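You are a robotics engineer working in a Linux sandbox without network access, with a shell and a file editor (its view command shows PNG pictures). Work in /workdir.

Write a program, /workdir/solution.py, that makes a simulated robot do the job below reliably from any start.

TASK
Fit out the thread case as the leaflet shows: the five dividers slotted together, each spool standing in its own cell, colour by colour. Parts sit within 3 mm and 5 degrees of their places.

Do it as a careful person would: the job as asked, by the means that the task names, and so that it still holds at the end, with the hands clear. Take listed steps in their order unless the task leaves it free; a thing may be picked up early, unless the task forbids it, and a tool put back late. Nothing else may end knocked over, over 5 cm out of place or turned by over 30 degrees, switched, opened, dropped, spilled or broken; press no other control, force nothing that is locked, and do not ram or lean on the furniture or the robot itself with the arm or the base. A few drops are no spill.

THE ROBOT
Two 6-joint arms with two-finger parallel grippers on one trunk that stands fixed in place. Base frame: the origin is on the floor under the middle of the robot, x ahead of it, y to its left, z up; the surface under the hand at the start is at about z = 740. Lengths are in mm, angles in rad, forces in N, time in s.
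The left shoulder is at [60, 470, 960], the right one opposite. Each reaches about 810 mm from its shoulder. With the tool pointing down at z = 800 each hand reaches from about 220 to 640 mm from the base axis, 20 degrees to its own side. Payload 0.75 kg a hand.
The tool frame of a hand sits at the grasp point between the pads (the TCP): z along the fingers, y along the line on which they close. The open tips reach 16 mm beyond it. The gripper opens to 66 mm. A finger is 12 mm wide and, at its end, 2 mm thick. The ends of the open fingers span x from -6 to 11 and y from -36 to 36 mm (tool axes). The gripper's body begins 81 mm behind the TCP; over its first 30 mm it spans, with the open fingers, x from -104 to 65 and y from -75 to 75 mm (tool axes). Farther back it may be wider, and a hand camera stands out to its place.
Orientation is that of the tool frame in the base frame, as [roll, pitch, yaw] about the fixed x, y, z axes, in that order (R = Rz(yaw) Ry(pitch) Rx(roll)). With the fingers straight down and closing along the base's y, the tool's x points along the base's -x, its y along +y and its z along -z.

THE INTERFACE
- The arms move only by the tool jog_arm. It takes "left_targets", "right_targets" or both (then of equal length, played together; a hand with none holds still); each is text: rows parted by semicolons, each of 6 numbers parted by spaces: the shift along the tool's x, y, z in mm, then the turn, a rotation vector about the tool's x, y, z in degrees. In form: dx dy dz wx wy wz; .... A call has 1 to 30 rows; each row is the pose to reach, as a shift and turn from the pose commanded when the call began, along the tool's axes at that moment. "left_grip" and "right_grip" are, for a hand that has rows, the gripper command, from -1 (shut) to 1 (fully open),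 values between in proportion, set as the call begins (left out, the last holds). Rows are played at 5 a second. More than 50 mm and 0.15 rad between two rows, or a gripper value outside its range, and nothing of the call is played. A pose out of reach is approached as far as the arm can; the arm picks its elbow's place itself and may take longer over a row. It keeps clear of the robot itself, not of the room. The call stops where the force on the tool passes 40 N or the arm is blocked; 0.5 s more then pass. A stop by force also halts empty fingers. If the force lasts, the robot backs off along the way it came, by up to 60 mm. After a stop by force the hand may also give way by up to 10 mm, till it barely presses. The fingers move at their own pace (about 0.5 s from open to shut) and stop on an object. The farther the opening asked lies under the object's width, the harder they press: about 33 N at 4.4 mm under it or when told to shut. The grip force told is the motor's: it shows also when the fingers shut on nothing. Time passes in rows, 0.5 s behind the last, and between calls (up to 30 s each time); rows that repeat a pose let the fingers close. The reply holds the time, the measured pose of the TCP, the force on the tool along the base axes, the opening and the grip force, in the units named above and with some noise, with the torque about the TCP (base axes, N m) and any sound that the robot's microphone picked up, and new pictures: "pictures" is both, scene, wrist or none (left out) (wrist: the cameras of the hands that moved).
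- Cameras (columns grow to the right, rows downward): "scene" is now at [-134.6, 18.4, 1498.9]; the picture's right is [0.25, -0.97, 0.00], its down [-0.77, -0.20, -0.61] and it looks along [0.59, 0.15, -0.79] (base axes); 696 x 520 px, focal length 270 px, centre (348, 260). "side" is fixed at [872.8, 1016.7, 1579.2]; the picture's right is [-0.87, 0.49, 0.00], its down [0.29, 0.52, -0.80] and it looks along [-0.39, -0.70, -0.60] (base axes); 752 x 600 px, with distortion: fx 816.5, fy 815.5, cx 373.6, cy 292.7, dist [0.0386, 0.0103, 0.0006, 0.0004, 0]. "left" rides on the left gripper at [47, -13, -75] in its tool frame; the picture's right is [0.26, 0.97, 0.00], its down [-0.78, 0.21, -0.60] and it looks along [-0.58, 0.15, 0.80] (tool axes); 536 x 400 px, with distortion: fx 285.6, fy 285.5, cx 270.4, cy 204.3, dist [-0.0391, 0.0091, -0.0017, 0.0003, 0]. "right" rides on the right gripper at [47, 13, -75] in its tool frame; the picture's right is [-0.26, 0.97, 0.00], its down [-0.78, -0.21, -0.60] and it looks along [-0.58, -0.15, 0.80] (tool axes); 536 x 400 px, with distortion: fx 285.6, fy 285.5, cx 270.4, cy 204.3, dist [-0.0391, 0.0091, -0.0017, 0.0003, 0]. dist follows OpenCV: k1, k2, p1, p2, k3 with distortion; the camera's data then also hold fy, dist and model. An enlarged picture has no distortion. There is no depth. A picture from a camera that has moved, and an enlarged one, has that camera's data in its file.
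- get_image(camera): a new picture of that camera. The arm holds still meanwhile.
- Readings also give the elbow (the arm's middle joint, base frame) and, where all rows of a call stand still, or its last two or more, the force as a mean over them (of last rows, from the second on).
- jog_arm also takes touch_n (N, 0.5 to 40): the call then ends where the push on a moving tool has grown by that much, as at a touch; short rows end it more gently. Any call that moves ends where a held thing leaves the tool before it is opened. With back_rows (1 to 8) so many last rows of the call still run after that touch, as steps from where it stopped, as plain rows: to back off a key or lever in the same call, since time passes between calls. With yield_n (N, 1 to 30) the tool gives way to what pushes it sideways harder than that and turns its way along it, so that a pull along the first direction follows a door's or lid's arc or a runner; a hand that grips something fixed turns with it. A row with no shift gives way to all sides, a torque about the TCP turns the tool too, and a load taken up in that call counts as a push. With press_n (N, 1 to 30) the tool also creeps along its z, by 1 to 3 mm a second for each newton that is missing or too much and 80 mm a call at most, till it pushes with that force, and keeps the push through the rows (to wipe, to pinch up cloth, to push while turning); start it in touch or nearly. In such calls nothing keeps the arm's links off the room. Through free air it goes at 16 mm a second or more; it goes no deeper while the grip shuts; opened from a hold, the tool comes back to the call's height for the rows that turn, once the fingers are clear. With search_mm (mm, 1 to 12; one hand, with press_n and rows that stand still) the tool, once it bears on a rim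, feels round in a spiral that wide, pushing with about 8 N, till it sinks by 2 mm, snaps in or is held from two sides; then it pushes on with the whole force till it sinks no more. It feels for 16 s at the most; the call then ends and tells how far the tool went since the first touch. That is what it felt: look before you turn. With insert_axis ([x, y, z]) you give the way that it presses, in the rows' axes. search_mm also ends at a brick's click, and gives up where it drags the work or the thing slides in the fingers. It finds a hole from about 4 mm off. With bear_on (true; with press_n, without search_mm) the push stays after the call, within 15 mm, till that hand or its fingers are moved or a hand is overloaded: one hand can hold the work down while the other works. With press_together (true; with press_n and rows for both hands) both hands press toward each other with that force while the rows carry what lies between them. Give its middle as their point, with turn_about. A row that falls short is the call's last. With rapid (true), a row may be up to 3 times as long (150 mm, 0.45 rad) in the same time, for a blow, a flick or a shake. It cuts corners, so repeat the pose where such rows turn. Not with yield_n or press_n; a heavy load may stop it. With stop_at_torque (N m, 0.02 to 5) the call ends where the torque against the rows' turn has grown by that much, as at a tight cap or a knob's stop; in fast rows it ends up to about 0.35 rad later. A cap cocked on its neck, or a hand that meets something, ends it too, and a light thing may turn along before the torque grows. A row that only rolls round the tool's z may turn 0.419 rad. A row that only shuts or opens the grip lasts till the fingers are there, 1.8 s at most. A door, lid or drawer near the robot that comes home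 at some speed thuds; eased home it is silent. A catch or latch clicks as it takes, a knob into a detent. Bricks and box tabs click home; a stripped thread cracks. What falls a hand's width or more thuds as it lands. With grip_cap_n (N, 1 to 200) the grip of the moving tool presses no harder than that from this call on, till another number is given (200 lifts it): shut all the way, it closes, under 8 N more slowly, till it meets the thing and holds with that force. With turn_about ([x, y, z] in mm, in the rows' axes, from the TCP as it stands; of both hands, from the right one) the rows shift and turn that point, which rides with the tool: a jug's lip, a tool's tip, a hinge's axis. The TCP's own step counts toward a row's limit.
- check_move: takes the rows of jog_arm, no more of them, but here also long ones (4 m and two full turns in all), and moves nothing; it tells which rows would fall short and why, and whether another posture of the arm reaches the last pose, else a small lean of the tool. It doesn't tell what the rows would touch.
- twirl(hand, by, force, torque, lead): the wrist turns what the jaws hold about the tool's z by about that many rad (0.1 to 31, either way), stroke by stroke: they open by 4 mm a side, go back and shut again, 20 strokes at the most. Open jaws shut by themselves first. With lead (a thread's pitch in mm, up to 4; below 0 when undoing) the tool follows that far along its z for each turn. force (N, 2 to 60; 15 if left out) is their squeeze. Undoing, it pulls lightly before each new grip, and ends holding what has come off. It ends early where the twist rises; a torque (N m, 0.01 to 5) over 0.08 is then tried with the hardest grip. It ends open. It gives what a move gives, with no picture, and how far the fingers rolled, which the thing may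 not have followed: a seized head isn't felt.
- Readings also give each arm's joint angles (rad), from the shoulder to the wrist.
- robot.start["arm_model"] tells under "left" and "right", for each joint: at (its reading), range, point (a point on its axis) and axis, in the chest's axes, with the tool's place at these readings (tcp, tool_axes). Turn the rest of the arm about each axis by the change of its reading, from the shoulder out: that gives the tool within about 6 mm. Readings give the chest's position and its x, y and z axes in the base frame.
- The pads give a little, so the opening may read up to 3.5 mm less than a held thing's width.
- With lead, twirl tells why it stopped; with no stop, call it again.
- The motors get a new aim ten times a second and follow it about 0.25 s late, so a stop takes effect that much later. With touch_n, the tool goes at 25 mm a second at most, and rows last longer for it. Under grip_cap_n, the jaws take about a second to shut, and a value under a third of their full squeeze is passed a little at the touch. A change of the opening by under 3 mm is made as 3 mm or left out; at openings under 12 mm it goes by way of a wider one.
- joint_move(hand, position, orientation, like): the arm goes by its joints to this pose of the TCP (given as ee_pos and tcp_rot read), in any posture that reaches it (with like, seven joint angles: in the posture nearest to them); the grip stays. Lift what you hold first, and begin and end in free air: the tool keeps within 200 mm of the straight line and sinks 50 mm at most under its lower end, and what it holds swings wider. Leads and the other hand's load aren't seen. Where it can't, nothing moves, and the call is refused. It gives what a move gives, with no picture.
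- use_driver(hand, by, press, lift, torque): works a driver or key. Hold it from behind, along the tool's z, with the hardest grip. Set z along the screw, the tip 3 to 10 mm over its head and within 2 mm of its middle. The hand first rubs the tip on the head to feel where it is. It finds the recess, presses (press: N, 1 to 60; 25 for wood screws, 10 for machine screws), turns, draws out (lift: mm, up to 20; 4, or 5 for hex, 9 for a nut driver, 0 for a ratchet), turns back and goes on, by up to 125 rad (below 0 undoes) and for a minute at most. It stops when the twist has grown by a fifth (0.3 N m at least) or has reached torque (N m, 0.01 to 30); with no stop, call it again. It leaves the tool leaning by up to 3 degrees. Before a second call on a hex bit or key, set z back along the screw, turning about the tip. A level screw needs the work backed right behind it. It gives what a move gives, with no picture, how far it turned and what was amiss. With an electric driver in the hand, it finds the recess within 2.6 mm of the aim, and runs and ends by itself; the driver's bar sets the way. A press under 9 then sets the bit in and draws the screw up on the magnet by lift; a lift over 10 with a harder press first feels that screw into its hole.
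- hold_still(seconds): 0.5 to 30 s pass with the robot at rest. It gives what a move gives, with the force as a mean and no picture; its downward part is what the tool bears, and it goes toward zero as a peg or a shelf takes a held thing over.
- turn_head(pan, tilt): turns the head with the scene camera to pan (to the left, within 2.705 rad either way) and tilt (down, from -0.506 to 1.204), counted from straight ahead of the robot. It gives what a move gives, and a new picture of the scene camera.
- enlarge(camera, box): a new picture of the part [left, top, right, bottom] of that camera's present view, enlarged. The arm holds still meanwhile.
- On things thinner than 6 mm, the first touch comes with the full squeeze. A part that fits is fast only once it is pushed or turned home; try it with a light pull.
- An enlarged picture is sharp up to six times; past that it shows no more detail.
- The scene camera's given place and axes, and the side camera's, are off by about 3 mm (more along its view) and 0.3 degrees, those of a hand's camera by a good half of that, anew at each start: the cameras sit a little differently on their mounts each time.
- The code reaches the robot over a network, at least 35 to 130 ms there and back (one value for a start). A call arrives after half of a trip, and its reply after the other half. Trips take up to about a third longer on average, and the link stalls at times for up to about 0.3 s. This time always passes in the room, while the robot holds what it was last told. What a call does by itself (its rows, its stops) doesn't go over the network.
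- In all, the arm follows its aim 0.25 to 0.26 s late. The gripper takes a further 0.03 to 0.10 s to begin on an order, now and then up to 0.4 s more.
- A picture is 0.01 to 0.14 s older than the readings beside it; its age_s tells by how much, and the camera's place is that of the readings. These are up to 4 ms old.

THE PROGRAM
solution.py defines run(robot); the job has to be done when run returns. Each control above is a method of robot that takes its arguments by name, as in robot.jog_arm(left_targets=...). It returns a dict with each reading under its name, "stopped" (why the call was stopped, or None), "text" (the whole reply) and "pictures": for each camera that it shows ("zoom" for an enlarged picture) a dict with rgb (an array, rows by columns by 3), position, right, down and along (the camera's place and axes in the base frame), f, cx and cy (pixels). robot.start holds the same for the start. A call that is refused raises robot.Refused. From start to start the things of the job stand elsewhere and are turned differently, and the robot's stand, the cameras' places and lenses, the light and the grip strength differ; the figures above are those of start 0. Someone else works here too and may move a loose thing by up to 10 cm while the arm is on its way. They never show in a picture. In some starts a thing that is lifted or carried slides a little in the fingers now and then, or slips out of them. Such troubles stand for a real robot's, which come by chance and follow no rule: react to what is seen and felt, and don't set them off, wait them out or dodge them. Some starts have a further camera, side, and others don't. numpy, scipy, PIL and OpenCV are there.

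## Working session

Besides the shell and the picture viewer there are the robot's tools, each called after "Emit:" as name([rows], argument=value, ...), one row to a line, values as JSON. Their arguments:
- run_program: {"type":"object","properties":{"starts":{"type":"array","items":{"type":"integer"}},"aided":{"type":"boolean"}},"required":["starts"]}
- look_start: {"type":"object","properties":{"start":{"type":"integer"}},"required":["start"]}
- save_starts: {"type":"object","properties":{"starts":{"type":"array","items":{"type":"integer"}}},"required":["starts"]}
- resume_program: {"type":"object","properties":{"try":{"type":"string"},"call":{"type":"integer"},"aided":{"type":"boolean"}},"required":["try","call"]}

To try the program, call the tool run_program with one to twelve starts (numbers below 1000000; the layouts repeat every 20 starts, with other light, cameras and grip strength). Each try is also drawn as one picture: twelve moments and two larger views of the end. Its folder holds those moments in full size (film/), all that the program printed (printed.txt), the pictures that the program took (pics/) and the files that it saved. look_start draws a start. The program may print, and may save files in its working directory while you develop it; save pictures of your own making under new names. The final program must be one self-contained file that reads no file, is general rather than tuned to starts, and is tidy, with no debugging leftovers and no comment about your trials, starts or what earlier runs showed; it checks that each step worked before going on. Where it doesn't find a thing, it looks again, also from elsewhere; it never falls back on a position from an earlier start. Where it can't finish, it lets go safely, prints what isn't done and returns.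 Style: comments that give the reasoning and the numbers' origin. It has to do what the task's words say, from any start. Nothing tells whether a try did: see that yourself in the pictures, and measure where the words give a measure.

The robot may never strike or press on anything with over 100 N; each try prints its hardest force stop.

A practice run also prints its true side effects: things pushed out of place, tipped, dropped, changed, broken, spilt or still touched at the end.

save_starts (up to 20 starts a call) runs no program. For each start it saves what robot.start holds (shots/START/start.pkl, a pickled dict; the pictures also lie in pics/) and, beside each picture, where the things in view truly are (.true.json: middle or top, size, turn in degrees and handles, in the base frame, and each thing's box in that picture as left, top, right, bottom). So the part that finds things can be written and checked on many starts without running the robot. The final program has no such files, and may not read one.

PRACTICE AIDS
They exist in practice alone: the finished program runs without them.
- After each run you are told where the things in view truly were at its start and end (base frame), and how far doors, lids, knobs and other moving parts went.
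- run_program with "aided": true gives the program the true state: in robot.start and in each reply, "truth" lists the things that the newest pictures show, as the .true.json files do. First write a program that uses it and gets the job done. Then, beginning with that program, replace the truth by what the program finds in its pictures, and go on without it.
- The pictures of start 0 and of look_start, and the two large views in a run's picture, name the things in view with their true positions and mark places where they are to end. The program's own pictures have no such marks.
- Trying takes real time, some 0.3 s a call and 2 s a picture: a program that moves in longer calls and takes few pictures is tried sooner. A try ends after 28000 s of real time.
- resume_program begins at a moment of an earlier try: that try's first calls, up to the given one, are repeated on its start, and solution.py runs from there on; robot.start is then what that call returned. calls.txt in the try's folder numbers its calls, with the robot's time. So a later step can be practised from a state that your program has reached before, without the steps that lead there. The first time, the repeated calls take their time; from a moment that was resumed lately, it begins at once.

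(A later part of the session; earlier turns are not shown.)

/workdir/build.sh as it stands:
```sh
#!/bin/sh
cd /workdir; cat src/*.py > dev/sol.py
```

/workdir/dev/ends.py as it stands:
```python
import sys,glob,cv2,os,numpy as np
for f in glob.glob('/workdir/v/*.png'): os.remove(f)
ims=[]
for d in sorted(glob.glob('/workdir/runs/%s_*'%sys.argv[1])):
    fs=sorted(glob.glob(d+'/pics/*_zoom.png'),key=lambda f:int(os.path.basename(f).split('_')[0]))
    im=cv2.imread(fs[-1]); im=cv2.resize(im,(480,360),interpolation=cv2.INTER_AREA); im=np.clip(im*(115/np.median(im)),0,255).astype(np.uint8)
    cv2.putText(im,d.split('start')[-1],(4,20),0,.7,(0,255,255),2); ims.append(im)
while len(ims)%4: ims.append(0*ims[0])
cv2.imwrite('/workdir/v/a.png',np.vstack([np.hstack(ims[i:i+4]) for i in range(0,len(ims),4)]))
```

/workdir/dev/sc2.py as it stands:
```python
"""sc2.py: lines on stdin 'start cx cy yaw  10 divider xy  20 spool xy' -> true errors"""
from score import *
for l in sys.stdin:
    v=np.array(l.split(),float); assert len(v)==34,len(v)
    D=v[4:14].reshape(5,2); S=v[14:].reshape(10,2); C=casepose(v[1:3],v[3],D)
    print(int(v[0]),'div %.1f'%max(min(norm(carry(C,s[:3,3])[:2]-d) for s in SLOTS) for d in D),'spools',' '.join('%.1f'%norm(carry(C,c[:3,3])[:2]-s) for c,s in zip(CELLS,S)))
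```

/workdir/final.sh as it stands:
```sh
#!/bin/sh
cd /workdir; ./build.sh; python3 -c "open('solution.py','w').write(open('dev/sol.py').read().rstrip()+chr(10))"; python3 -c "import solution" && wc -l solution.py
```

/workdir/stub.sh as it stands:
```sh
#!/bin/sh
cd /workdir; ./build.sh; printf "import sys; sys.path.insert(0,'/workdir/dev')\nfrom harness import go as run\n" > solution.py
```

Emit:
run_program(starts=[500,501,502,503,504,505,506,507,508,509])

```text
start 500: the program ran to its end; ended at 1271 s after 954 calls; force stops 0; side effects: none; picture: runs/023_start500/film.png
truly, at the start (base frame, mm): thread case middle [420.0, 64.0, 761.0], turned 37.0 degrees; long divider middle [400.0, 438.0, 763.0], turned 13.0 degrees; long divider middle [432.0, 297.0, 763.0], turned 13.0 degrees; short divider middle [408.0, 403.0, 763.0], turned 13.0 degrees; short divider middle [416.0, 368.0, 763.0], turned 13.0 degrees; short divider middle [424.0, 332.0, 763.0], turned 13.0 degrees; cotton spool middle [434.0, -250.0, 778.0], turned -90.0 degrees; cotton spool middle [277.0, -333.0, 778.0], turned 31.0 degrees; cotton spool middle [532.0, -163.0, 778.0], turned -9.0 degrees; cotton spool middle [366.0, -250.0, 778.0], turned -90.0 degrees; cotton spool middle [502.0, -318.0, 778.0], turned -90.0 degrees; cotton spool middle [213.0, -159.0, 757.0], turned 89.0 degrees; cotton spool middle [366.0, -318.0, 778.0], turned -90.0 degrees; cotton spool middle [502.0, -250.0, 778.0], turned -90.0 degrees; cotton spool middle [366.0, -182.0, 778.0], turned -90.0 degrees; cotton spool middle [434.0, -182.0, 778.0], turned -90.0 degrees
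truly, at the end (base frame, mm): thread case middle [412.0, 73.0, 761.0], turned 37.0 degrees; long divider middle [391.0, 101.0, 767.0], turned -143.0 degrees; long divider middle [422.0, 59.0, 767.0], turned 37.0 degrees; short divider middle [406.0, 80.0, 767.0], turned -53.0 degrees; short divider middle [365.0, 48.0, 767.0], turned -53.0 degrees; short divider middle [448.0, 111.0, 767.0], turned -53.0 degrees; cotton spool middle [313.0, 76.0, 782.0], turned 47.0 degrees; cotton spool middle [354.0, 106.0, 782.0], turned -13.0 degrees; cotton spool middle [395.0, 138.0, 782.0], turned 99.0 degrees; cotton spool middle [438.0, 169.0, 782.0], turned 17.0 degrees; cotton spool middle [344.0, 33.0, 782.0], turned 17.0 degrees; cotton spool middle [385.0, 63.0, 782.0], turned 22.0 degrees; cotton spool middle [428.0, 95.0, 782.0], turned -74.0 degrees; cotton spool middle [469.0, 126.0, 782.0], turned 18.0 degrees; cotton spool middle [375.0, -8.0, 782.0], turned 57.0 degrees; cotton spool middle [417.0, 23.0, 782.0], turned 67.0 degrees

start 501: the program ran to its end; ended at 1139 s after 824 calls; force stops 0; side effects: none; picture: runs/023_start501/film.png
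truly, at the start (base frame, mm): thread case middle [373.0, 58.0, 761.0], turned -18.0 degrees; long divider middle [466.0, 481.0, 763.0], turned -22.0 degrees; long divider middle [412.0, 348.0, 763.0], turned -22.0 degrees; short divider middle [453.0, 448.0, 763.0], turned -22.0 degrees; short divider middle [439.0, 415.0, 763.0], turned -22.0 degrees; short divider middle [426.0, 381.0, 763.0], turned -22.0 degrees; cotton spool middle [434.0, -200.0, 778.0], turned -90.0 degrees; cotton spool middle [298.0, -268.0, 778.0], turned -90.0 degrees; cotton spool middle [536.0, -136.0, 778.0], turned -115.0 degrees; cotton spool middle [366.0, -200.0, 778.0], turned -90.0 degrees; cotton spool middle [592.0, -270.0, 770.0], turned -63.0 degrees; cotton spool middle [298.0, -132.0, 778.0], turned -90.0 degrees; cotton spool middle [366.0, -268.0, 778.0], turned -90.0 degrees; cotton spool middle [502.0, -200.0, 778.0], turned -90.0 degrees; cotton spool middle [366.0, -132.0, 778.0], turned -90.0 degrees; cotton spool middle [434.0, -132.0, 778.0], turned -90.0 degrees
truly, at the end (base frame, mm): thread case middle [384.0, 66.0, 761.0], turned -10.0 degrees; long divider middle [390.0, 101.0, 767.0], turned -10.0 degrees; long divider middle [381.0, 50.0, 767.0], turned -10.0 degrees; short divider middle [335.0, 84.0, 767.0], turned -99.0 degrees; short divider middle [386.0, 75.0, 767.0], turned -99.0 degrees; short divider middle [437.0, 67.0, 767.0], turned -100.0 degrees; cotton spool middle [317.0, 140.0, 782.0], turned 109.0 degrees; cotton spool middle [369.0, 130.0, 782.0], turned 29.0 degrees; cotton spool middle [419.0, 123.0, 782.0], turned -85.0 degrees; cotton spool middle [472.0, 113.0, 782.0], turned -63.0 degrees; cotton spool middle [308.0, 88.0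, 782.0], turned 9.0 degrees; cotton spool middle [360.0, 80.0, 782.0], turned -30.0 degrees; cotton spool middle [412.0, 70.0, 782.0], turned 0.0 degrees; cotton spool middle [463.0, 63.0, 782.0], turned 1.0 degrees; cotton spool middle [301.0, 37.0, 782.0], turned 91.0 degrees; cotton spool middle [352.0, 30.0, 782.0], turned 0.0 degrees
While trying to stand the red spool in its cell: the red spool is not where it was expected

start 502: the program ran to its end; ended at 1110 s after 785 calls; force stops 0; side effects: none; picture: runs/023_start502/film.png
truly, at the start (base frame, mm): thread case middle [427.0, 96.0, 761.0], turned 177.0 degrees; long divider middle [430.0, 446.0, 763.0], turned 32.0 degrees; long divider middle [506.0, 324.0, 763.0], turned 32.0 degrees; short divider middle [449.0, 416.0, 763.0], turned 32.0 degrees; short divider middle [468.0, 385.0, 763.0], turned 32.0 degrees; short divider middle [487.0, 354.0, 763.0], turned 32.0 degrees; cotton spool middle [481.0, -201.0, 778.0], turned -87.0 degrees; cotton spool middle [349.0, -277.0, 778.0], turned -87.0 degrees; cotton spool middle [575.0, -97.0, 778.0], turned 140.0 degrees; cotton spool middle [413.0, -205.0, 778.0], turned -87.0 degrees; cotton spool middle [553.0, -266.0, 778.0], turned -87.0 degrees; cotton spool middle [347.0, -113.0, 778.0], turned 39.0 degrees; cotton spool middle [417.0, -273.0, 778.0], turned -87.0 degrees; cotton spool middle [549.0, -198.0, 778.0], turned -87.0 degrees; cotton spool middle [410.0, -137.0, 778.0], turned -87.0 degrees; cotton spool middle [478.0, -134.0, 778.0], turned -87.0 degrees
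truly, at the end (base frame, mm): thread case middle [425.0, 99.0, 761.0], turned 177.0 degrees; long divider middle [426.0, 117.0, 767.0], turned -3.0 degrees; long divider middle [424.0, 65.0, 767.0], turned 177.0 degrees; short divider middle [373.0, 94.0, 767.0], turned -93.0 degrees; short divider middle [425.0, 91.0, 767.0], turned -93.0 degrees; short divider middle [477.0, 88.0, 767.0], turned 87.0 degrees; cotton spool middle [501.0, 36.0, 782.0], turned 40.0 degrees; cotton spool middle [448.0, 37.0, 782.0], turned 30.0 degrees; cotton spool middle [396.0, 40.0, 782.0], turned 137.0 degrees; cotton spool middle [344.0, 43.0, 782.0], turned -10.0 degrees; cotton spool middle [503.0, 86.0, 782.0], turned -29.0 degrees; cotton spool middle [450.0, 90.0, 782.0], turned 146.0 degrees; cotton spool middle [399.0, 91.0, 782.0], turned 30.0 degrees; cotton spool middle [348.0, 95.0, 782.0], turned -10.0 degrees; cotton spool middle [505.0, 138.0, 782.0], turned -79.0 degrees; cotton spool middle [453.0, 141.0, 782.0], turned 20.0 degrees

start 503: the program ran to its end; ended at 1309 s after 904 calls; force stops 0; side effects: none; picture: runs/023_start503/film.png
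truly, at the start (base frame, mm): thread case middle [492.0, 55.0, 761.0], turned 59.0 degrees; long divider middle [382.0, 391.0, 763.0], turned 0.0 degrees; long divider middle [381.0, 247.0, 763.0], turned 0.0 degrees; short divider middle [382.0, 355.0, 763.0], turned 0.0 degrees; short divider middle [382.0, 319.0, 763.0], turned 0.0 degrees; short divider middle [381.0, 283.0, 763.0], turned 0.0 degrees; cotton spool middle [484.0, -250.0, 778.0], turned -90.0 degrees; cotton spool middle [347.0, -340.0, 778.0], turned 23.0 degrees; cotton spool middle [577.0, -181.0, 778.0], turned -65.0 degrees; cotton spool middle [416.0, -250.0, 778.0], turned -90.0 degrees; cotton spool middle [552.0, -318.0, 778.0], turned -90.0 degrees; cotton spool middle [348.0, -94.0, 757.0], turned 7.0 degrees; cotton spool middle [416.0, -318.0, 778.0], turned -90.0 degrees; cotton spool middle [552.0, -250.0, 778.0], turned -90.0 degrees; cotton spool middle [416.0, -182.0, 778.0], turned -90.0 degrees; cotton spool middle [490.0, -148.0, 778.0], turned -63.0 degrees
truly, at the end (base frame, mm): thread case middle [477.0, 55.0, 761.0], turned 59.0 degrees; long divider middle [448.0, 74.0, 767.0], turned -121.0 degrees; long divider middle [492.0, 46.0, 767.0], turned -121.0 degrees; short divider middle [497.0, 105.0, 767.0], turned -31.0 degrees; short divider middle [470.0, 60.0, 767.0], turned -31.0 degrees; short divider middle [443.0, 15.0, 767.0], turned -31.0 degrees; cotton spool middle [384.0, 20.0, 782.0], turned 139.0 degrees; cotton spool middle [412.0, 65.0, 782.0], turned -28.0 degrees; cotton spool middle [439.0, 109.0, 782.0], turned 33.0 degrees; cotton spool middle [466.0, 154.0, 782.0], turned 77.0 degrees; cotton spool middle [430.0, -6.0, 782.0], turned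 -51.0 degrees; cotton spool middle [456.0, 37.0, 782.0], turned -154.0 degrees; cotton spool middle [483.0, 81.0, 782.0], turned -102.0 degrees; cotton spool middle [510.0, 126.0, 782.0], turned -102.0 degrees; cotton spool middle [473.0, -34.0, 782.0], turned -21.0 degrees; cotton spool middle [501.0, 11.0, 782.0], turned 65.0 degrees

start 504: the program ran to its end; ended at 1149 s after 835 calls; force stops 0; side effects: none; picture: runs/023_start504/film.png
truly, at the start (base frame, mm): thread case middle [554.0, -24.0, 761.0], turned -100.0 degrees; long divider middle [507.0, 339.0, 763.0], turned -16.0 degrees; long divider middle [468.0, 201.0, 763.0], turned -16.0 degrees; short divider middle [498.0, 305.0, 763.0], turned -16.0 degrees; short divider middle [488.0, 270.0, 763.0], turned -16.0 degrees; short divider middle [478.0, 235.0, 763.0], turned -16.0 degrees; cotton spool middle [534.0, -350.0, 778.0], turned -90.0 degrees; cotton spool middle [398.0, -418.0, 778.0], turned -90.0 degrees; cotton spool middle [601.0, -254.0, 778.0], turned -7.0 degrees; cotton spool middle [466.0, -350.0, 778.0], turned -90.0 degrees; cotton spool middle [620.0, -416.0, 778.0], turned -90.0 degrees; cotton spool middle [389.0, -256.0, 778.0], turned 30.0 degrees; cotton spool middle [466.0, -418.0, 778.0], turned -90.0 degrees; cotton spool middle [602.0, -350.0, 778.0], turned -90.0 degrees; cotton spool middle [467.0, -282.0, 778.0], turned -90.0 degrees; cotton spool middle [535.0, -282.0, 778.0], turned -90.0 degrees
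truly, at the end (base frame, mm): thread case middle [518.0, -17.0, 761.0], turned -82.0 degrees; long divider middle [501.0, -20.0, 767.0], turned -82.0 degrees; long divider middle [553.0, -12.0, 767.0], turned -82.0 degrees; short divider middle [519.0, 36.0, 767.0], turned 8.0 degrees; short divider middle [527.0, -16.0, 767.0], turned 8.0 degrees; short divider middle [534.0, -68.0, 767.0], turned 8.0 degrees; cotton spool middle [566.0, 68.0, 782.0], turned 38.0 degrees; cotton spool middle [575.0, 18.0, 782.0], turned -143.0 degrees; cotton spool middle [583.0, -33.0, 782.0], turned 80.0 degrees; cotton spool middle [590.0, -85.0, 782.0], turned -162.0 degrees; cotton spool middle [516.0, 62.0, 782.0], turned 38.0 degrees; cotton spool middle [523.0, 11.0, 782.0], turned -53.0 degrees; cotton spool middle [530.0, -42.0, 782.0], turned 57.0 degrees; cotton spool middle [539.0, -93.0, 782.0], turned -2.0 degrees; cotton spool middle [465.0, 55.0, 782.0], turned 48.0 degrees; cotton spool middle [471.0, 2.0, 782.0], turned 28.0 degrees

start 505: the program ran to its end; ended at 1153 s after 807 calls; force stops 0; side effects: none; picture: runs/023_start505/film.png
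truly, at the start (base frame, mm): thread case middle [414.0, 61.0, 761.0], turned 103.0 degrees; long divider middle [439.0, 429.0, 763.0], turned -21.0 degrees; long divider middle [387.0, 295.0, 763.0], turned -21.0 degrees; short divider middle [426.0, 395.0, 763.0], turned -21.0 degrees; short divider middle [413.0, 362.0, 763.0], turned -21.0 degrees; short divider middle [400.0, 328.0, 763.0], turned -21.0 degrees; cotton spool middle [434.0, -250.0, 778.0], turned -90.0 degrees; cotton spool middle [281.0, -345.0, 778.0], turned 102.0 degrees; cotton spool middle [499.0, -149.0, 778.0], turned 167.0 degrees; cotton spool middle [366.0, -250.0, 778.0], turned -90.0 degrees; cotton spool middle [677.0, -249.0, 770.0], turned -46.0 degrees; cotton spool middle [289.0, -171.0, 778.0], turned 125.0 degrees; cotton spool middle [366.0, -318.0, 778.0], turned -90.0 degrees; cotton spool middle [536.0, -244.0, 778.0], turned -85.0 degrees; cotton spool middle [366.0, -182.0, 778.0], turned -90.0 degrees; cotton spool middle [434.0, -182.0, 778.0], turned -90.0 degrees
truly, at the end (base frame, mm): thread case middle [412.0, 62.0, 761.0], turned 102.0 degrees; long divider middle [378.0, 55.0, 767.0], turned -78.0 degrees; long divider middle [429.0, 66.0, 767.0], turned -78.0 degrees; short divider middle [393.0, 112.0, 767.0], turned 12.0 degrees; short divider middle [403.0, 61.0, 767.0], turned 12.0 degrees; short divider middle [415.0, 10.0, 767.0], turned -168.0 degrees; cotton spool middle [368.0, -26.0, 782.0], turned -69.0 degrees; cotton spool middle [357.0, 24.0, 782.0], turned -117.0 degrees; cotton spool middle [348.0, 75.0, 782.0], turned -102.0 degrees; cotton spool middle [338.0, 127.0, 782.0], turned -156.0 degrees; cotton spool middle [419.0, -16.0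, 782.0], turned -94.0 degrees; cotton spool middle [407.0, 35.0, 782.0], turned -144.0 degrees; cotton spool middle [398.0, 87.0, 782.0], turned 41.0 degrees; cotton spool middle [388.0, 138.0, 782.0], turned -164.0 degrees; cotton spool middle [472.0, -5.0, 782.0], turned 18.0 degrees; cotton spool middle [460.0, 47.0, 782.0], turned 32.0 degrees
While trying to slot in short divider 3: the left arm cannot reach that far
While trying to slot in short divider 3: the short divider is not right down
While trying to stand the brown spool in its cell: the brown spool is not where it was expected

start 506: the program ran to its end; ended at 1228 s after 912 calls; force stops 0; side effects: none; picture: runs/023_start506/film.png
truly, at the start (base frame, mm): thread case middle [365.0, 49.0, 761.0], turned 31.0 degrees; long divider middle [385.0, 423.0, 763.0], turned 10.0 degrees; long divider middle [409.0, 281.0, 763.0], turned 10.0 degrees; short divider middle [391.0, 388.0, 763.0], turned 10.0 degrees; short divider middle [397.0, 352.0, 763.0], turned 10.0 degrees; short divider middle [403.0, 317.0, 763.0], turned 10.0 degrees; cotton spool middle [382.0, -250.0, 778.0], turned -81.0 degrees; cotton spool middle [258.0, -337.0, 778.0], turned -81.0 degrees; cotton spool middle [475.0, -161.0, 778.0], turned -177.0 degrees; cotton spool middle [315.0, -260.0, 778.0], turned -81.0 degrees; cotton spool middle [460.0, -307.0, 778.0], turned -81.0 degrees; cotton spool middle [238.0, -203.0, 778.0], turned -81.0 degrees; cotton spool middle [325.0, -327.0, 778.0], turned -81.0 degrees; cotton spool middle [453.0, -229.0, 778.0], turned -149.0 degrees; cotton spool middle [305.0, -192.0, 778.0], turned -81.0 degrees; cotton spool middle [372.0, -182.0, 778.0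], turned -81.0 degrees
truly, at the end (base frame, mm): thread case middle [365.0, 50.0, 761.0], turned 31.0 degrees; long divider middle [347.0, 81.0, 767.0], turned -149.0 degrees; long divider middle [374.0, 36.0, 767.0], turned 31.0 degrees; short divider middle [316.0, 32.0, 767.0], turned -59.0 degrees; short divider middle [360.0, 58.0, 767.0], turned -59.0 degrees; short divider middle [404.0, 85.0, 767.0], turned -59.0 degrees; cotton spool middle [267.0, 62.0, 782.0], turned 30.0 degrees; cotton spool middle [311.0, 89.0, 782.0], turned 70.0 degrees; cotton spool middle [356.0, 117.0, 782.0], turned -45.0 degrees; cotton spool middle [400.0, 143.0, 782.0], turned 59.0 degrees; cotton spool middle [294.0, 17.0, 782.0], turned 70.0 degrees; cotton spool middle [339.0, 45.0, 782.0], turned -140.0 degrees; cotton spool middle [382.0, 71.0, 782.0], turned 60.0 degrees; cotton spool middle [427.0, 99.0, 782.0], turned -7.0 degrees; cotton spool middle [320.0, -27.0, 782.0], turned 60.0 degrees; cotton spool middle [365.0, 1.0, 782.0], turned 60.0 degrees
While trying to slot in long divider 1: the long divider is not right down
While trying to slot in long divider 2: the long divider is not right down
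While trying to slot in long divider 2: the long divider is not right down

start 507: the program ran to its end; ended at 1211 s after 865 calls; force stops 0; side effects: none; picture: runs/023_start507/film.png
truly, at the start (base frame, mm): thread case middle [415.0, -128.0, 761.0], turned -99.0 degrees; long divider middle [365.0, 273.0, 763.0], turned 25.0 degrees; long divider middle [426.0, 142.0, 763.0], turned 25.0 degrees; short divider middle [380.0, 240.0, 763.0], turned 25.0 degrees; short divider middle [395.0, 208.0, 763.0], turned 25.0 degrees; short divider middle [411.0, 175.0, 763.0], turned 25.0 degrees; cotton spool middle [430.0, -405.0, 778.0], turned -91.0 degrees; cotton spool middle [206.0, -491.0, 757.0], turned 87.0 degrees; cotton spool middle [500.0, -339.0, 778.0], turned -91.0 degrees; cotton spool middle [362.0, -404.0, 778.0], turned -91.0 degrees; cotton spool middle [497.0, -475.0, 778.0], turned -91.0 degrees; cotton spool middle [263.0, -330.0, 778.0], turned 74.0 degrees; cotton spool middle [361.0, -472.0, 778.0], turned -91.0 degrees; cotton spool middle [498.0, -407.0, 778.0], turned -91.0 degrees; cotton spool middle [364.0, -336.0, 778.0], turned -91.0 degrees; cotton spool middle [436.0, -305.0, 778.0], turned 2.0 degrees
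truly, at the end (base frame, mm): thread case middle [411.0, -123.0, 761.0], turned -100.0 degrees; long divider middle [394.0, -120.0, 767.0], turned 80.0 degrees; long divider middle [445.0, -129.0, 767.0], turned 80.0 degrees; short divider middle [429.0, -74.0, 767.0], turned 170.0 degrees; short divider middle [419.0, -125.0, 767.0], turned 170.0 degrees; short divider middle [410.0, -176.0, 767.0], turned -10.0 degrees; cotton spool middle [484.0, -58.0, 782.0], turned 28.0 degrees; cotton spool middle [475.0, -109.0, 782.0], turned 157.0 degrees; cotton spool middle [467.0, -159.0, 782.0], turned -21.0 degrees; cotton spool middle [457.0, -211.0, 782.0], turned 98.0 degrees; cotton spool middle [432.0, -48.0, 782.0], turned 60.0 degrees; cotton spool middle [424.0, -99.0, 782.0], turned 46.0 degrees; cotton spool middle [415.0, -150.0, 782.0], turned -71.0 degrees; cotton spool middle [406.0, -202.0, 782.0], turned -51.0 degrees; cotton spool middle [381.0, -39.0, 782.0], turned -1.0 degrees; cotton spool middle [374.0, -90.0, 782.0], turned 2.0 degrees

start 508: the program ran to its end; ended at 1082 s after 768 calls; force stops 0; side effects: none; picture: runs/023_start508/film.png
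truly, at the start (base frame, mm): thread case middle [487.0, -47.0, 761.0], turned 60.0 degrees; long divider middle [425.0, 305.0, 763.0], turned 5.0 degrees; long divider middle [436.0, 162.0, 763.0], turned 5.0 degrees; short divider middle [428.0, 269.0, 763.0], turned 5.0 degrees; short divider middle [431.0, 233.0, 763.0], turned 5.0 degrees; short divider middle [434.0, 197.0, 763.0], turned 5.0 degrees; cotton spool middle [484.0, -350.0, 778.0], turned -90.0 degrees; cotton spool middle [333.0, -503.0, 757.0], turned 4.0 degrees; cotton spool middle [542.0, -249.0, 778.0], turned -17.0 degrees; cotton spool middle [416.0, -350.0, 778.0], turned -90.0 degrees; cotton spool middle [691.0, -416.0, 770.0], turned 26.0 degrees; cotton spool middle [354.0, -275.0, 778.0], turned -128.0 degrees; cotton spool middle [411.0, -449.0, 778.0], turned 117.0 degrees; cotton spool middle [571.0, -357.0, 778.0], turned 151.0 degrees; cotton spool middle [416.0, -282.0, 778.0], turned -90.0 degrees; cotton spool middle [484.0, -282.0, 778.0], turned -90.0 degrees
truly, at the end (base frame, mm): thread case middle [475.0, -37.0, 761.0], turned 69.0 degrees; long divider middle [442.0, -25.0, 767.0], turned -111.0 degrees; long divider middle [491.0, -43.0, 767.0], turned -111.0 degrees; short divider middle [485.0, 15.0, 767.0], turned -21.0 degrees; short divider middle [466.0, -34.0, 767.0], turned -21.0 degrees; short divider middle [448.0, -83.0, 767.0], turned -21.0 degrees; cotton spool middle [390.0, -88.0, 782.0], turned -31.0 degrees; cotton spool middle [408.0, -40.0, 782.0], turned -173.0 degrees; cotton spool middle [427.0, 9.0, 782.0], turned 73.0 degrees; cotton spool middle [446.0, 57.0, 782.0], turned 10.0 degrees; cotton spool middle [439.0, -108.0, 782.0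], turned 126.0 degrees; cotton spool middle [458.0, -59.0, 782.0], turned 41.0 degrees; cotton spool middle [476.0, -11.0, 782.0], turned -103.0 degrees; cotton spool middle [492.0, 40.0, 782.0], turned -90.0 degrees; cotton spool middle [488.0, -126.0, 782.0], turned 89.0 degrees; cotton spool middle [506.0, -77.0, 782.0], turned -1.0 degrees

start 509: the program ran to its end; ended at 1102 s after 813 calls; force stops 0; side effects: none; picture: runs/023_start509/film.png
truly, at the start (base frame, mm): thread case middle [441.0, -28.0, 761.0], turned -15.0 degrees; long divider middle [457.0, 314.0, 763.0], turned -19.0 degrees; long divider middle [411.0, 178.0, 763.0], turned -19.0 degrees; short divider middle [446.0, 280.0, 763.0], turned -19.0 degrees; short divider middle [434.0, 246.0, 763.0], turned -19.0 degrees; short divider middle [422.0, 212.0, 763.0], turned -19.0 degrees; cotton spool middle [434.0, -350.0, 778.0], turned -90.0 degrees; cotton spool middle [291.0, -448.0, 778.0], turned -157.0 degrees; cotton spool middle [589.0, -293.0, 757.0], turned -94.0 degrees; cotton spool middle [366.0, -350.0, 778.0], turned -90.0 degrees; cotton spool middle [502.0, -418.0, 778.0], turned -90.0 degrees; cotton spool middle [270.0, -255.0, 778.0], turned 92.0 degrees; cotton spool middle [366.0, -418.0, 778.0], turned -90.0 degrees; cotton spool middle [502.0, -350.0, 778.0], turned -90.0 degrees; cotton spool middle [366.0, -282.0, 778.0], turned -90.0 degrees; cotton spool middle [434.0, -282.0, 778.0], turned -90.0 degrees
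truly, at the end (base frame, mm): thread case middle [431.0, -17.0, 761.0], turned -15.0 degrees; long divider middle [440.0, 17.0, 767.0], turned -15.0 degrees; long divider middle [426.0, -34.0, 767.0], turned -15.0 degrees; short divider middle [383.0, 5.0, 767.0], turned -105.0 degrees; short divider middle [433.0, -8.0, 767.0], turned -105.0 degrees; short divider middle [483.0, -22.0, 767.0], turned -105.0 degrees; cotton spool middle [372.0, 61.0, 782.0], turned 15.0 degrees; cotton spool middle [422.0, 48.0, 782.0], turned -43.0 degrees; cotton spool middle [471.0, 35.0, 782.0], turned 62.0 degrees; cotton spool middle [521.0, 23.0, 782.0], turned 35.0 degrees; cotton spool middle [357.0, 11.0, 782.0], turned 145.0 degrees; cotton spool middle [408.0, -2.0, 782.0], turned 177.0 degrees; cotton spool middle [457.0, -15.0, 782.0], turned 25.0 degrees; cotton spool middle [509.0, -29.0, 782.0], turned 5.0 degrees; cotton spool middle [344.0, -38.0, 782.0], turned -106.0 degrees; cotton spool middle [394.0, -51.0, 782.0], turned 84.0 degrees
While trying to stand the black spool in its cell: the right arm was stopped (stopped in row 6 (right hand): the held thing left the tool; the commanded pose is now the measured one)
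```

```bash
cd /workdir; cd dev; python3 sc2.py <<'E'
500 412 73 37 391 101 422 59 406 80 365 48 448 111 313 76 354 106 395 138 438 169 344 33 385 63 428 95 469 126 375 -8 417 23
501 384 66 -10 390 101 381 50 335 84 386 75 437 67 317 140 369 130 419 123 472 113 308 88 360 80 412 70 463 63 301 37 352 30
502 425 99 177 426 117 424 65 373 94 425 91 477 88 501 36 448 37 396 40 344 43 503 86 450 90 399 91 348 95 505 138 453 141
503 477 55 59 448 74 492 46 497 105 470 60 443 15 384 20 412 65 439 109 466 154 430 -6 456 37 483 81 510 126 473 -34 501 11
504 518 -17 -82 501 -20 553 -12 519 36 527 -16 534 -68 566 68 575 18 583 -33 590 -85 516 62 523 11 530 -42 539 -93 465 55 471 2
505 412 62 102 378 55 429 66 393 112 403 61 415 10 368 -26 357 24 348 75 338 127 419 -16 407 35 398 87 388 138 472 -5 460 47
506 365 50 31 347 81 374 36 316 32 360 58 404 85 267 62 311 89 356 117 400 143 294 17 339 45 382 71 427 99 320 -27 365 1
507 411 -123 -100 394 -120 445 -129 429 -74 419 -125 410 -176 484 -58 475 -109 467 -159 457 -211 432 -48 424 -99 415 -150 406 -202 381 -39 374 -90
508 475 -37 69 442 -25 491 -43 485 15 466 -34 448 -83 390 -88 408 -40 427 9 446 57 439 -108 458 -59 476 -11 492 40 488 -126 506 -77
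509 431 -17 -15 440 17 426 -34 383 5 433 -8 483 -22 372 61 422 48 471 35 521 23 357 11 408 -2 457 -15 509 -29 344 -38 394 -51
E
cd ..; rm -f v/*.png; python3 dev/ends.py 023
```

```text
500 div 0.6 spools 1.6 0.4 1.3 0.8 0.2 1.4 1.0 1.0 0.8 0.3
501 div 0.6 spools 0.8 0.9 1.5 0.6 1.0 0.4 1.0 1.1 1.0 1.8
502 div 0.6 spools 1.7 0.4 0.2 0.3 0.6 1.1 1.1 1.1 0.7 0.6
503 div 0.8 spools 0.9 0.5 0.3 0.6 1.0 0.7 1.2 0.7 0.9 0.3
504 div 0.6 spools 1.4 0.9 1.6 1.0 0.7 1.2 0.6 1.1 1.3 0.8
505 div 0.7 spools 1.1 1.1 0.8 1.9 0.8 1.9 1.0 1.4 1.4 1.0
506 div 0.8 spools 0.7 0.4 0.9 0.3 1.2 1.1 0.8 0.6 0.5 0.8
507 div 0.6 spools 1.0 0.7 1.1 0.3 1.4 0.2 0.3 0.6 1.2 1.0
508 div 0.5 spools 0.4 0.6 0.2 0.6 1.2 1.1 1.4 2.4 0.9 0.3
509 div 0.6 spools 1.3 0.8 0.7 1.7 1.2 0.4 1.2 0.7 0.4 1.0
```

View /workdir/v/a.png

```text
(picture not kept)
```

```bash
cd /workdir; grep -c "not right down" runs/*/trace.txt | grep -v ':0'; awk -F'[][]' '$2>=100 && $2<=121' runs/022_start430/trace.txt | sed 's/ w[0-9].*long/ /' | cut -c1-150; ./stub.sh
```

```text
runs/010_start17/trace.txt:1
runs/012_start67/trace.txt:1
runs/017_start146/trace.txt:1
runs/022_start430/trace.txt:1
[105]   r6  93/67 95/54 slot(-1.4 -1.1 -7.9|0.3 -1.9 19.2|-0.1) hold(25.7 -1.1 13.6|1.4)
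[108]   r6  94/68 86/37 slot(-0.9 -1.4 -8.1|-0.5 -2.6 4.4|-0.1) hold(25.6 -1.2 14.1|1.7)
[111]   r6  94/67 83/19 slot(-0.2 -1.3 -5.7|-0.2 -0.2 -5.7|-0.6) hold(25.7 -1.2 14.2|2.3)
[114]   r6  90/64 82/14 slot(3.0 -1.2 -5.6|3.5 -0.2 -19.7|-0.5) hold(25.8 -1.0 11.4|-1.3)
[117]   r6  87/61 88/22 slot(0.7 -0.6 -8.3|1.1 -0.0 -21.3|-0.2) hold(25.8 -1.0 9.5|-4.6)
[120]   r6  93/63 91/29 slot(2.3 -0.5 -5.3|3.2 -0.1 -24.6|0.2) hold(25.6 -0.9 6.5|-9.7)
```

Emit:
run_program(starts=[505,506])

```text
start 505: the program ran to its end; ended at 1075 s after 750 calls; force stops 0; side effects: none; picture: runs/024_start505/film.png
truly, at the start (base frame, mm): thread case middle [414.0, 61.0, 761.0], turned 103.0 degrees; long divider middle [439.0, 429.0, 763.0], turned -21.0 degrees; long divider middle [387.0, 295.0, 763.0], turned -21.0 degrees; short divider middle [426.0, 395.0, 763.0], turned -21.0 degrees; short divider middle [413.0, 362.0, 763.0], turned -21.0 degrees; short divider middle [400.0, 328.0, 763.0], turned -21.0 degrees; cotton spool middle [434.0, -250.0, 778.0], turned -90.0 degrees; cotton spool middle [281.0, -345.0, 778.0], turned 102.0 degrees; cotton spool middle [499.0, -149.0, 778.0], turned 167.0 degrees; cotton spool middle [366.0, -250.0, 778.0], turned -90.0 degrees; cotton spool middle [677.0, -249.0, 770.0], turned -46.0 degrees; cotton spool middle [289.0, -171.0, 778.0], turned 125.0 degrees; cotton spool middle [366.0, -318.0, 778.0], turned -90.0 degrees; cotton spool middle [536.0, -244.0, 778.0], turned -85.0 degrees; cotton spool middle [366.0, -182.0, 778.0], turned -90.0 degrees; cotton spool middle [434.0, -182.0, 778.0], turned -90.0 degrees
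truly, at the end (base frame, mm): thread case middle [412.0, 64.0, 761.0], turned 103.0 degrees; long divider middle [378.0, 56.0, 767.0], turned -77.0 degrees; long divider middle [428.0, 68.0, 767.0], turned -77.0 degrees; short divider middle [391.0, 113.0, 767.0], turned 13.0 degrees; short divider middle [403.0, 62.0, 767.0], turned 13.0 degrees; short divider middle [415.0, 11.0, 767.0], turned 13.0 degrees; cotton spool middle [370.0, -26.0, 782.0], turned 32.0 degrees; cotton spool middle [359.0, 26.0, 782.0], turned -116.0 degrees; cotton spool middle [346.0, 77.0, 782.0], turned -101.0 degrees; cotton spool middle [336.0, 126.0, 782.0], turned -158.0 degrees; cotton spool middle [419.0, -15.0, 782.0], turned -13.0 degrees; cotton spool middle [408.0, 37.0, 782.0], turned -153.0 degrees; cotton spool middle [397.0, 87.0, 782.0], turned -148.0 degrees; cotton spool middle [386.0, 138.0, 782.0], turned -2.0 degrees; cotton spool middle [471.0, -2.0, 782.0], turned 23.0 degrees; cotton spool middle [459.0, 48.0, 782.0], turned -88.0 degrees

start 506: the program ran to its end; ended at 1045 s after 760 calls; force stops 0; side effects: none; picture: runs/024_start506/film.png
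truly, at the start (base frame, mm): thread case middle [365.0, 49.0, 761.0], turned 31.0 degrees; long divider middle [385.0, 423.0, 763.0], turned 10.0 degrees; long divider middle [409.0, 281.0, 763.0], turned 10.0 degrees; short divider middle [391.0, 388.0, 763.0], turned 10.0 degrees; short divider middle [397.0, 352.0, 763.0], turned 10.0 degrees; short divider middle [403.0, 317.0, 763.0], turned 10.0 degrees; cotton spool middle [382.0, -250.0, 778.0], turned -81.0 degrees; cotton spool middle [258.0, -337.0, 778.0], turned -81.0 degrees; cotton spool middle [475.0, -161.0, 778.0], turned -177.0 degrees; cotton spool middle [315.0, -260.0, 778.0], turned -81.0 degrees; cotton spool middle [460.0, -307.0, 778.0], turned -81.0 degrees; cotton spool middle [238.0, -203.0, 778.0], turned -81.0 degrees; cotton spool middle [325.0, -327.0, 778.0], turned -81.0 degrees; cotton spool middle [453.0, -229.0, 778.0], turned -149.0 degrees; cotton spool middle [305.0, -192.0, 778.0], turned -81.0 degrees; cotton spool middle [372.0, -182.0, 778.0], turned -81.0 degrees
truly, at the end (base frame, mm): thread case middle [364.0, 50.0, 761.0], turned 31.0 degrees; long divider middle [345.0, 81.0, 767.0], turned 31.0 degrees; long divider middle [372.0, 36.0, 767.0], turned -149.0 degrees; short divider middle [314.0, 32.0, 767.0], turned -59.0 degrees; short divider middle [359.0, 59.0, 767.0], turned -59.0 degrees; short divider middle [404.0, 85.0, 767.0], turned -59.0 degrees; cotton spool middle [266.0, 64.0, 782.0], turned 59.0 degrees; cotton spool middle [309.0, 90.0, 782.0], turned 69.0 degrees; cotton spool middle [356.0, 117.0, 782.0], turned -46.0 degrees; cotton spool middle [399.0, 143.0, 782.0], turned -130.0 degrees; cotton spool middle [293.0, 19.0, 782.0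], turned 69.0 degrees; cotton spool middle [338.0, 45.0, 782.0], turned -141.0 degrees; cotton spool middle [382.0, 73.0, 782.0], turned 60.0 degrees; cotton spool middle [426.0, 100.0, 782.0], turned -8.0 degrees; cotton spool middle [319.0, -27.0, 782.0], turned 150.0 degrees; cotton spool middle [365.0, 0.0, 782.0], turned 49.0 degrees
```

```bash
cd /workdir; ./final.sh; cmp solution.py dev/sol_023.py && echo same; grep '!!' runs/024_*/trace.txt | cut -c10-170; awk -F'[][]' '$2>=30 && $2<=110' runs/024_start506/trace.txt | grep -E "hold|SLOT" | sed 's/ r[0-9]* w[0-9].*slot/ /' | cut -c1-100; ls runs/023_start506/pics/*left.png | sed 's/.*\///;s/_left.png//' | head -60 | tr '\n' ' '
```

```text
2123 solution.py
same
start506/trace.txt:[114] !! While trying to slot in long divider 2: the long divider is not right down
[33] SLOT_IN t=55 left 
[37]   (-9.7 -4.0 23.1|-7.9 -3.1 50.2|-0.3) hold(25.7 1.7 9.8|0.6)
[42]   (-8.6 -0.7 3.5|-7.2 0.7 28.3|-0.2) hold(26.0 1.7 9.8|0.1)
[46]   (-8.4 0.4 -7.8|-6.8 0.4 17.9|0.1) hold(26.1 1.7 9.8|0.0)
[50]   (-5.7 -2.3 -8.3|-3.9 -2.0 19.1|-0.4) hold(25.7 1.6 10.1|0.4)
[56]   (0.2 -0.0 -5.8|1.4 0.8 16.2|0.1) hold(26.0 1.6 9.4|-0.3)
[59]   (1.0 1.0 -5.8|1.1 3.4 0.4|0.5) hold(26.2 1.7 8.6|-1.2)
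[62]   (0.8 0.6 -12.8|0.9 -1.0 -6.9|0.5) hold(26.4 1.6 9.2|1.1)
[65]   (0.3 0.6 -21.7|0.3 -0.3 -20.3|0.1) hold(26.2 1.6 9.8|1.8)
[68]   (-0.2 0.4 -28.7|-0.2 0.0 -29.2|0.7) hold(26.0 1.6 9.7|1.7)
[84] SLOT_IN t=123 left 
[88]   (-12.5 -2.7 19.9|-10.7 -3.0 47.4|-0.3) hold(24.5 1.7 10.5|0.3)
[91]   (-10.0 -1.5 4.8|-8.6 0.2 29.4|-0.3) hold(24.7 1.7 10.7|-0.1)
[94]   (-9.0 -0.3 -8.9|-7.3 -0.8 17.3|-0.1) hold(24.6 1.7 10.6|-0.2)
[98]   (-0.1 -0.1 -6.9|1.4 0.9 17.8|-0.1) hold(24.6 1.7 10.7|-0.1)
[101]   (0.4 -0.9 -6.2|0.7 1.0 4.9|0.2) hold(24.4 1.7 11.0|0.1)
[104]   (0.9 -0.8 -6.4|0.9 -0.3 -7.8|0.1) hold(24.5 1.7 10.9|0.3)
[107]   (1.1 -0.2 -16.9|1.1 0.0 -19.0|0.1) hold(24.5 1.7 11.1|0.2)
[110]   (0.7 0.2 -27.7|0.7 -0.2 -30.8|0.1) hold(24.8 1.7 10.3|-0.7)
000 022 026 029 033 037 044 048 052 060 064 068 072 076 080 095 099 102 106 113 116 119 127 130 134 137 140 144 148 152 157 160 164 170 173 176 182 188 191 195 198 201 206 219 223 226 233 237 241 244 250 253 257 260 263 267 281 284 287 292 
```

```bash
cd /workdir; cmp solution.py dev/sol_023.py && echo same
```

```text
same
```

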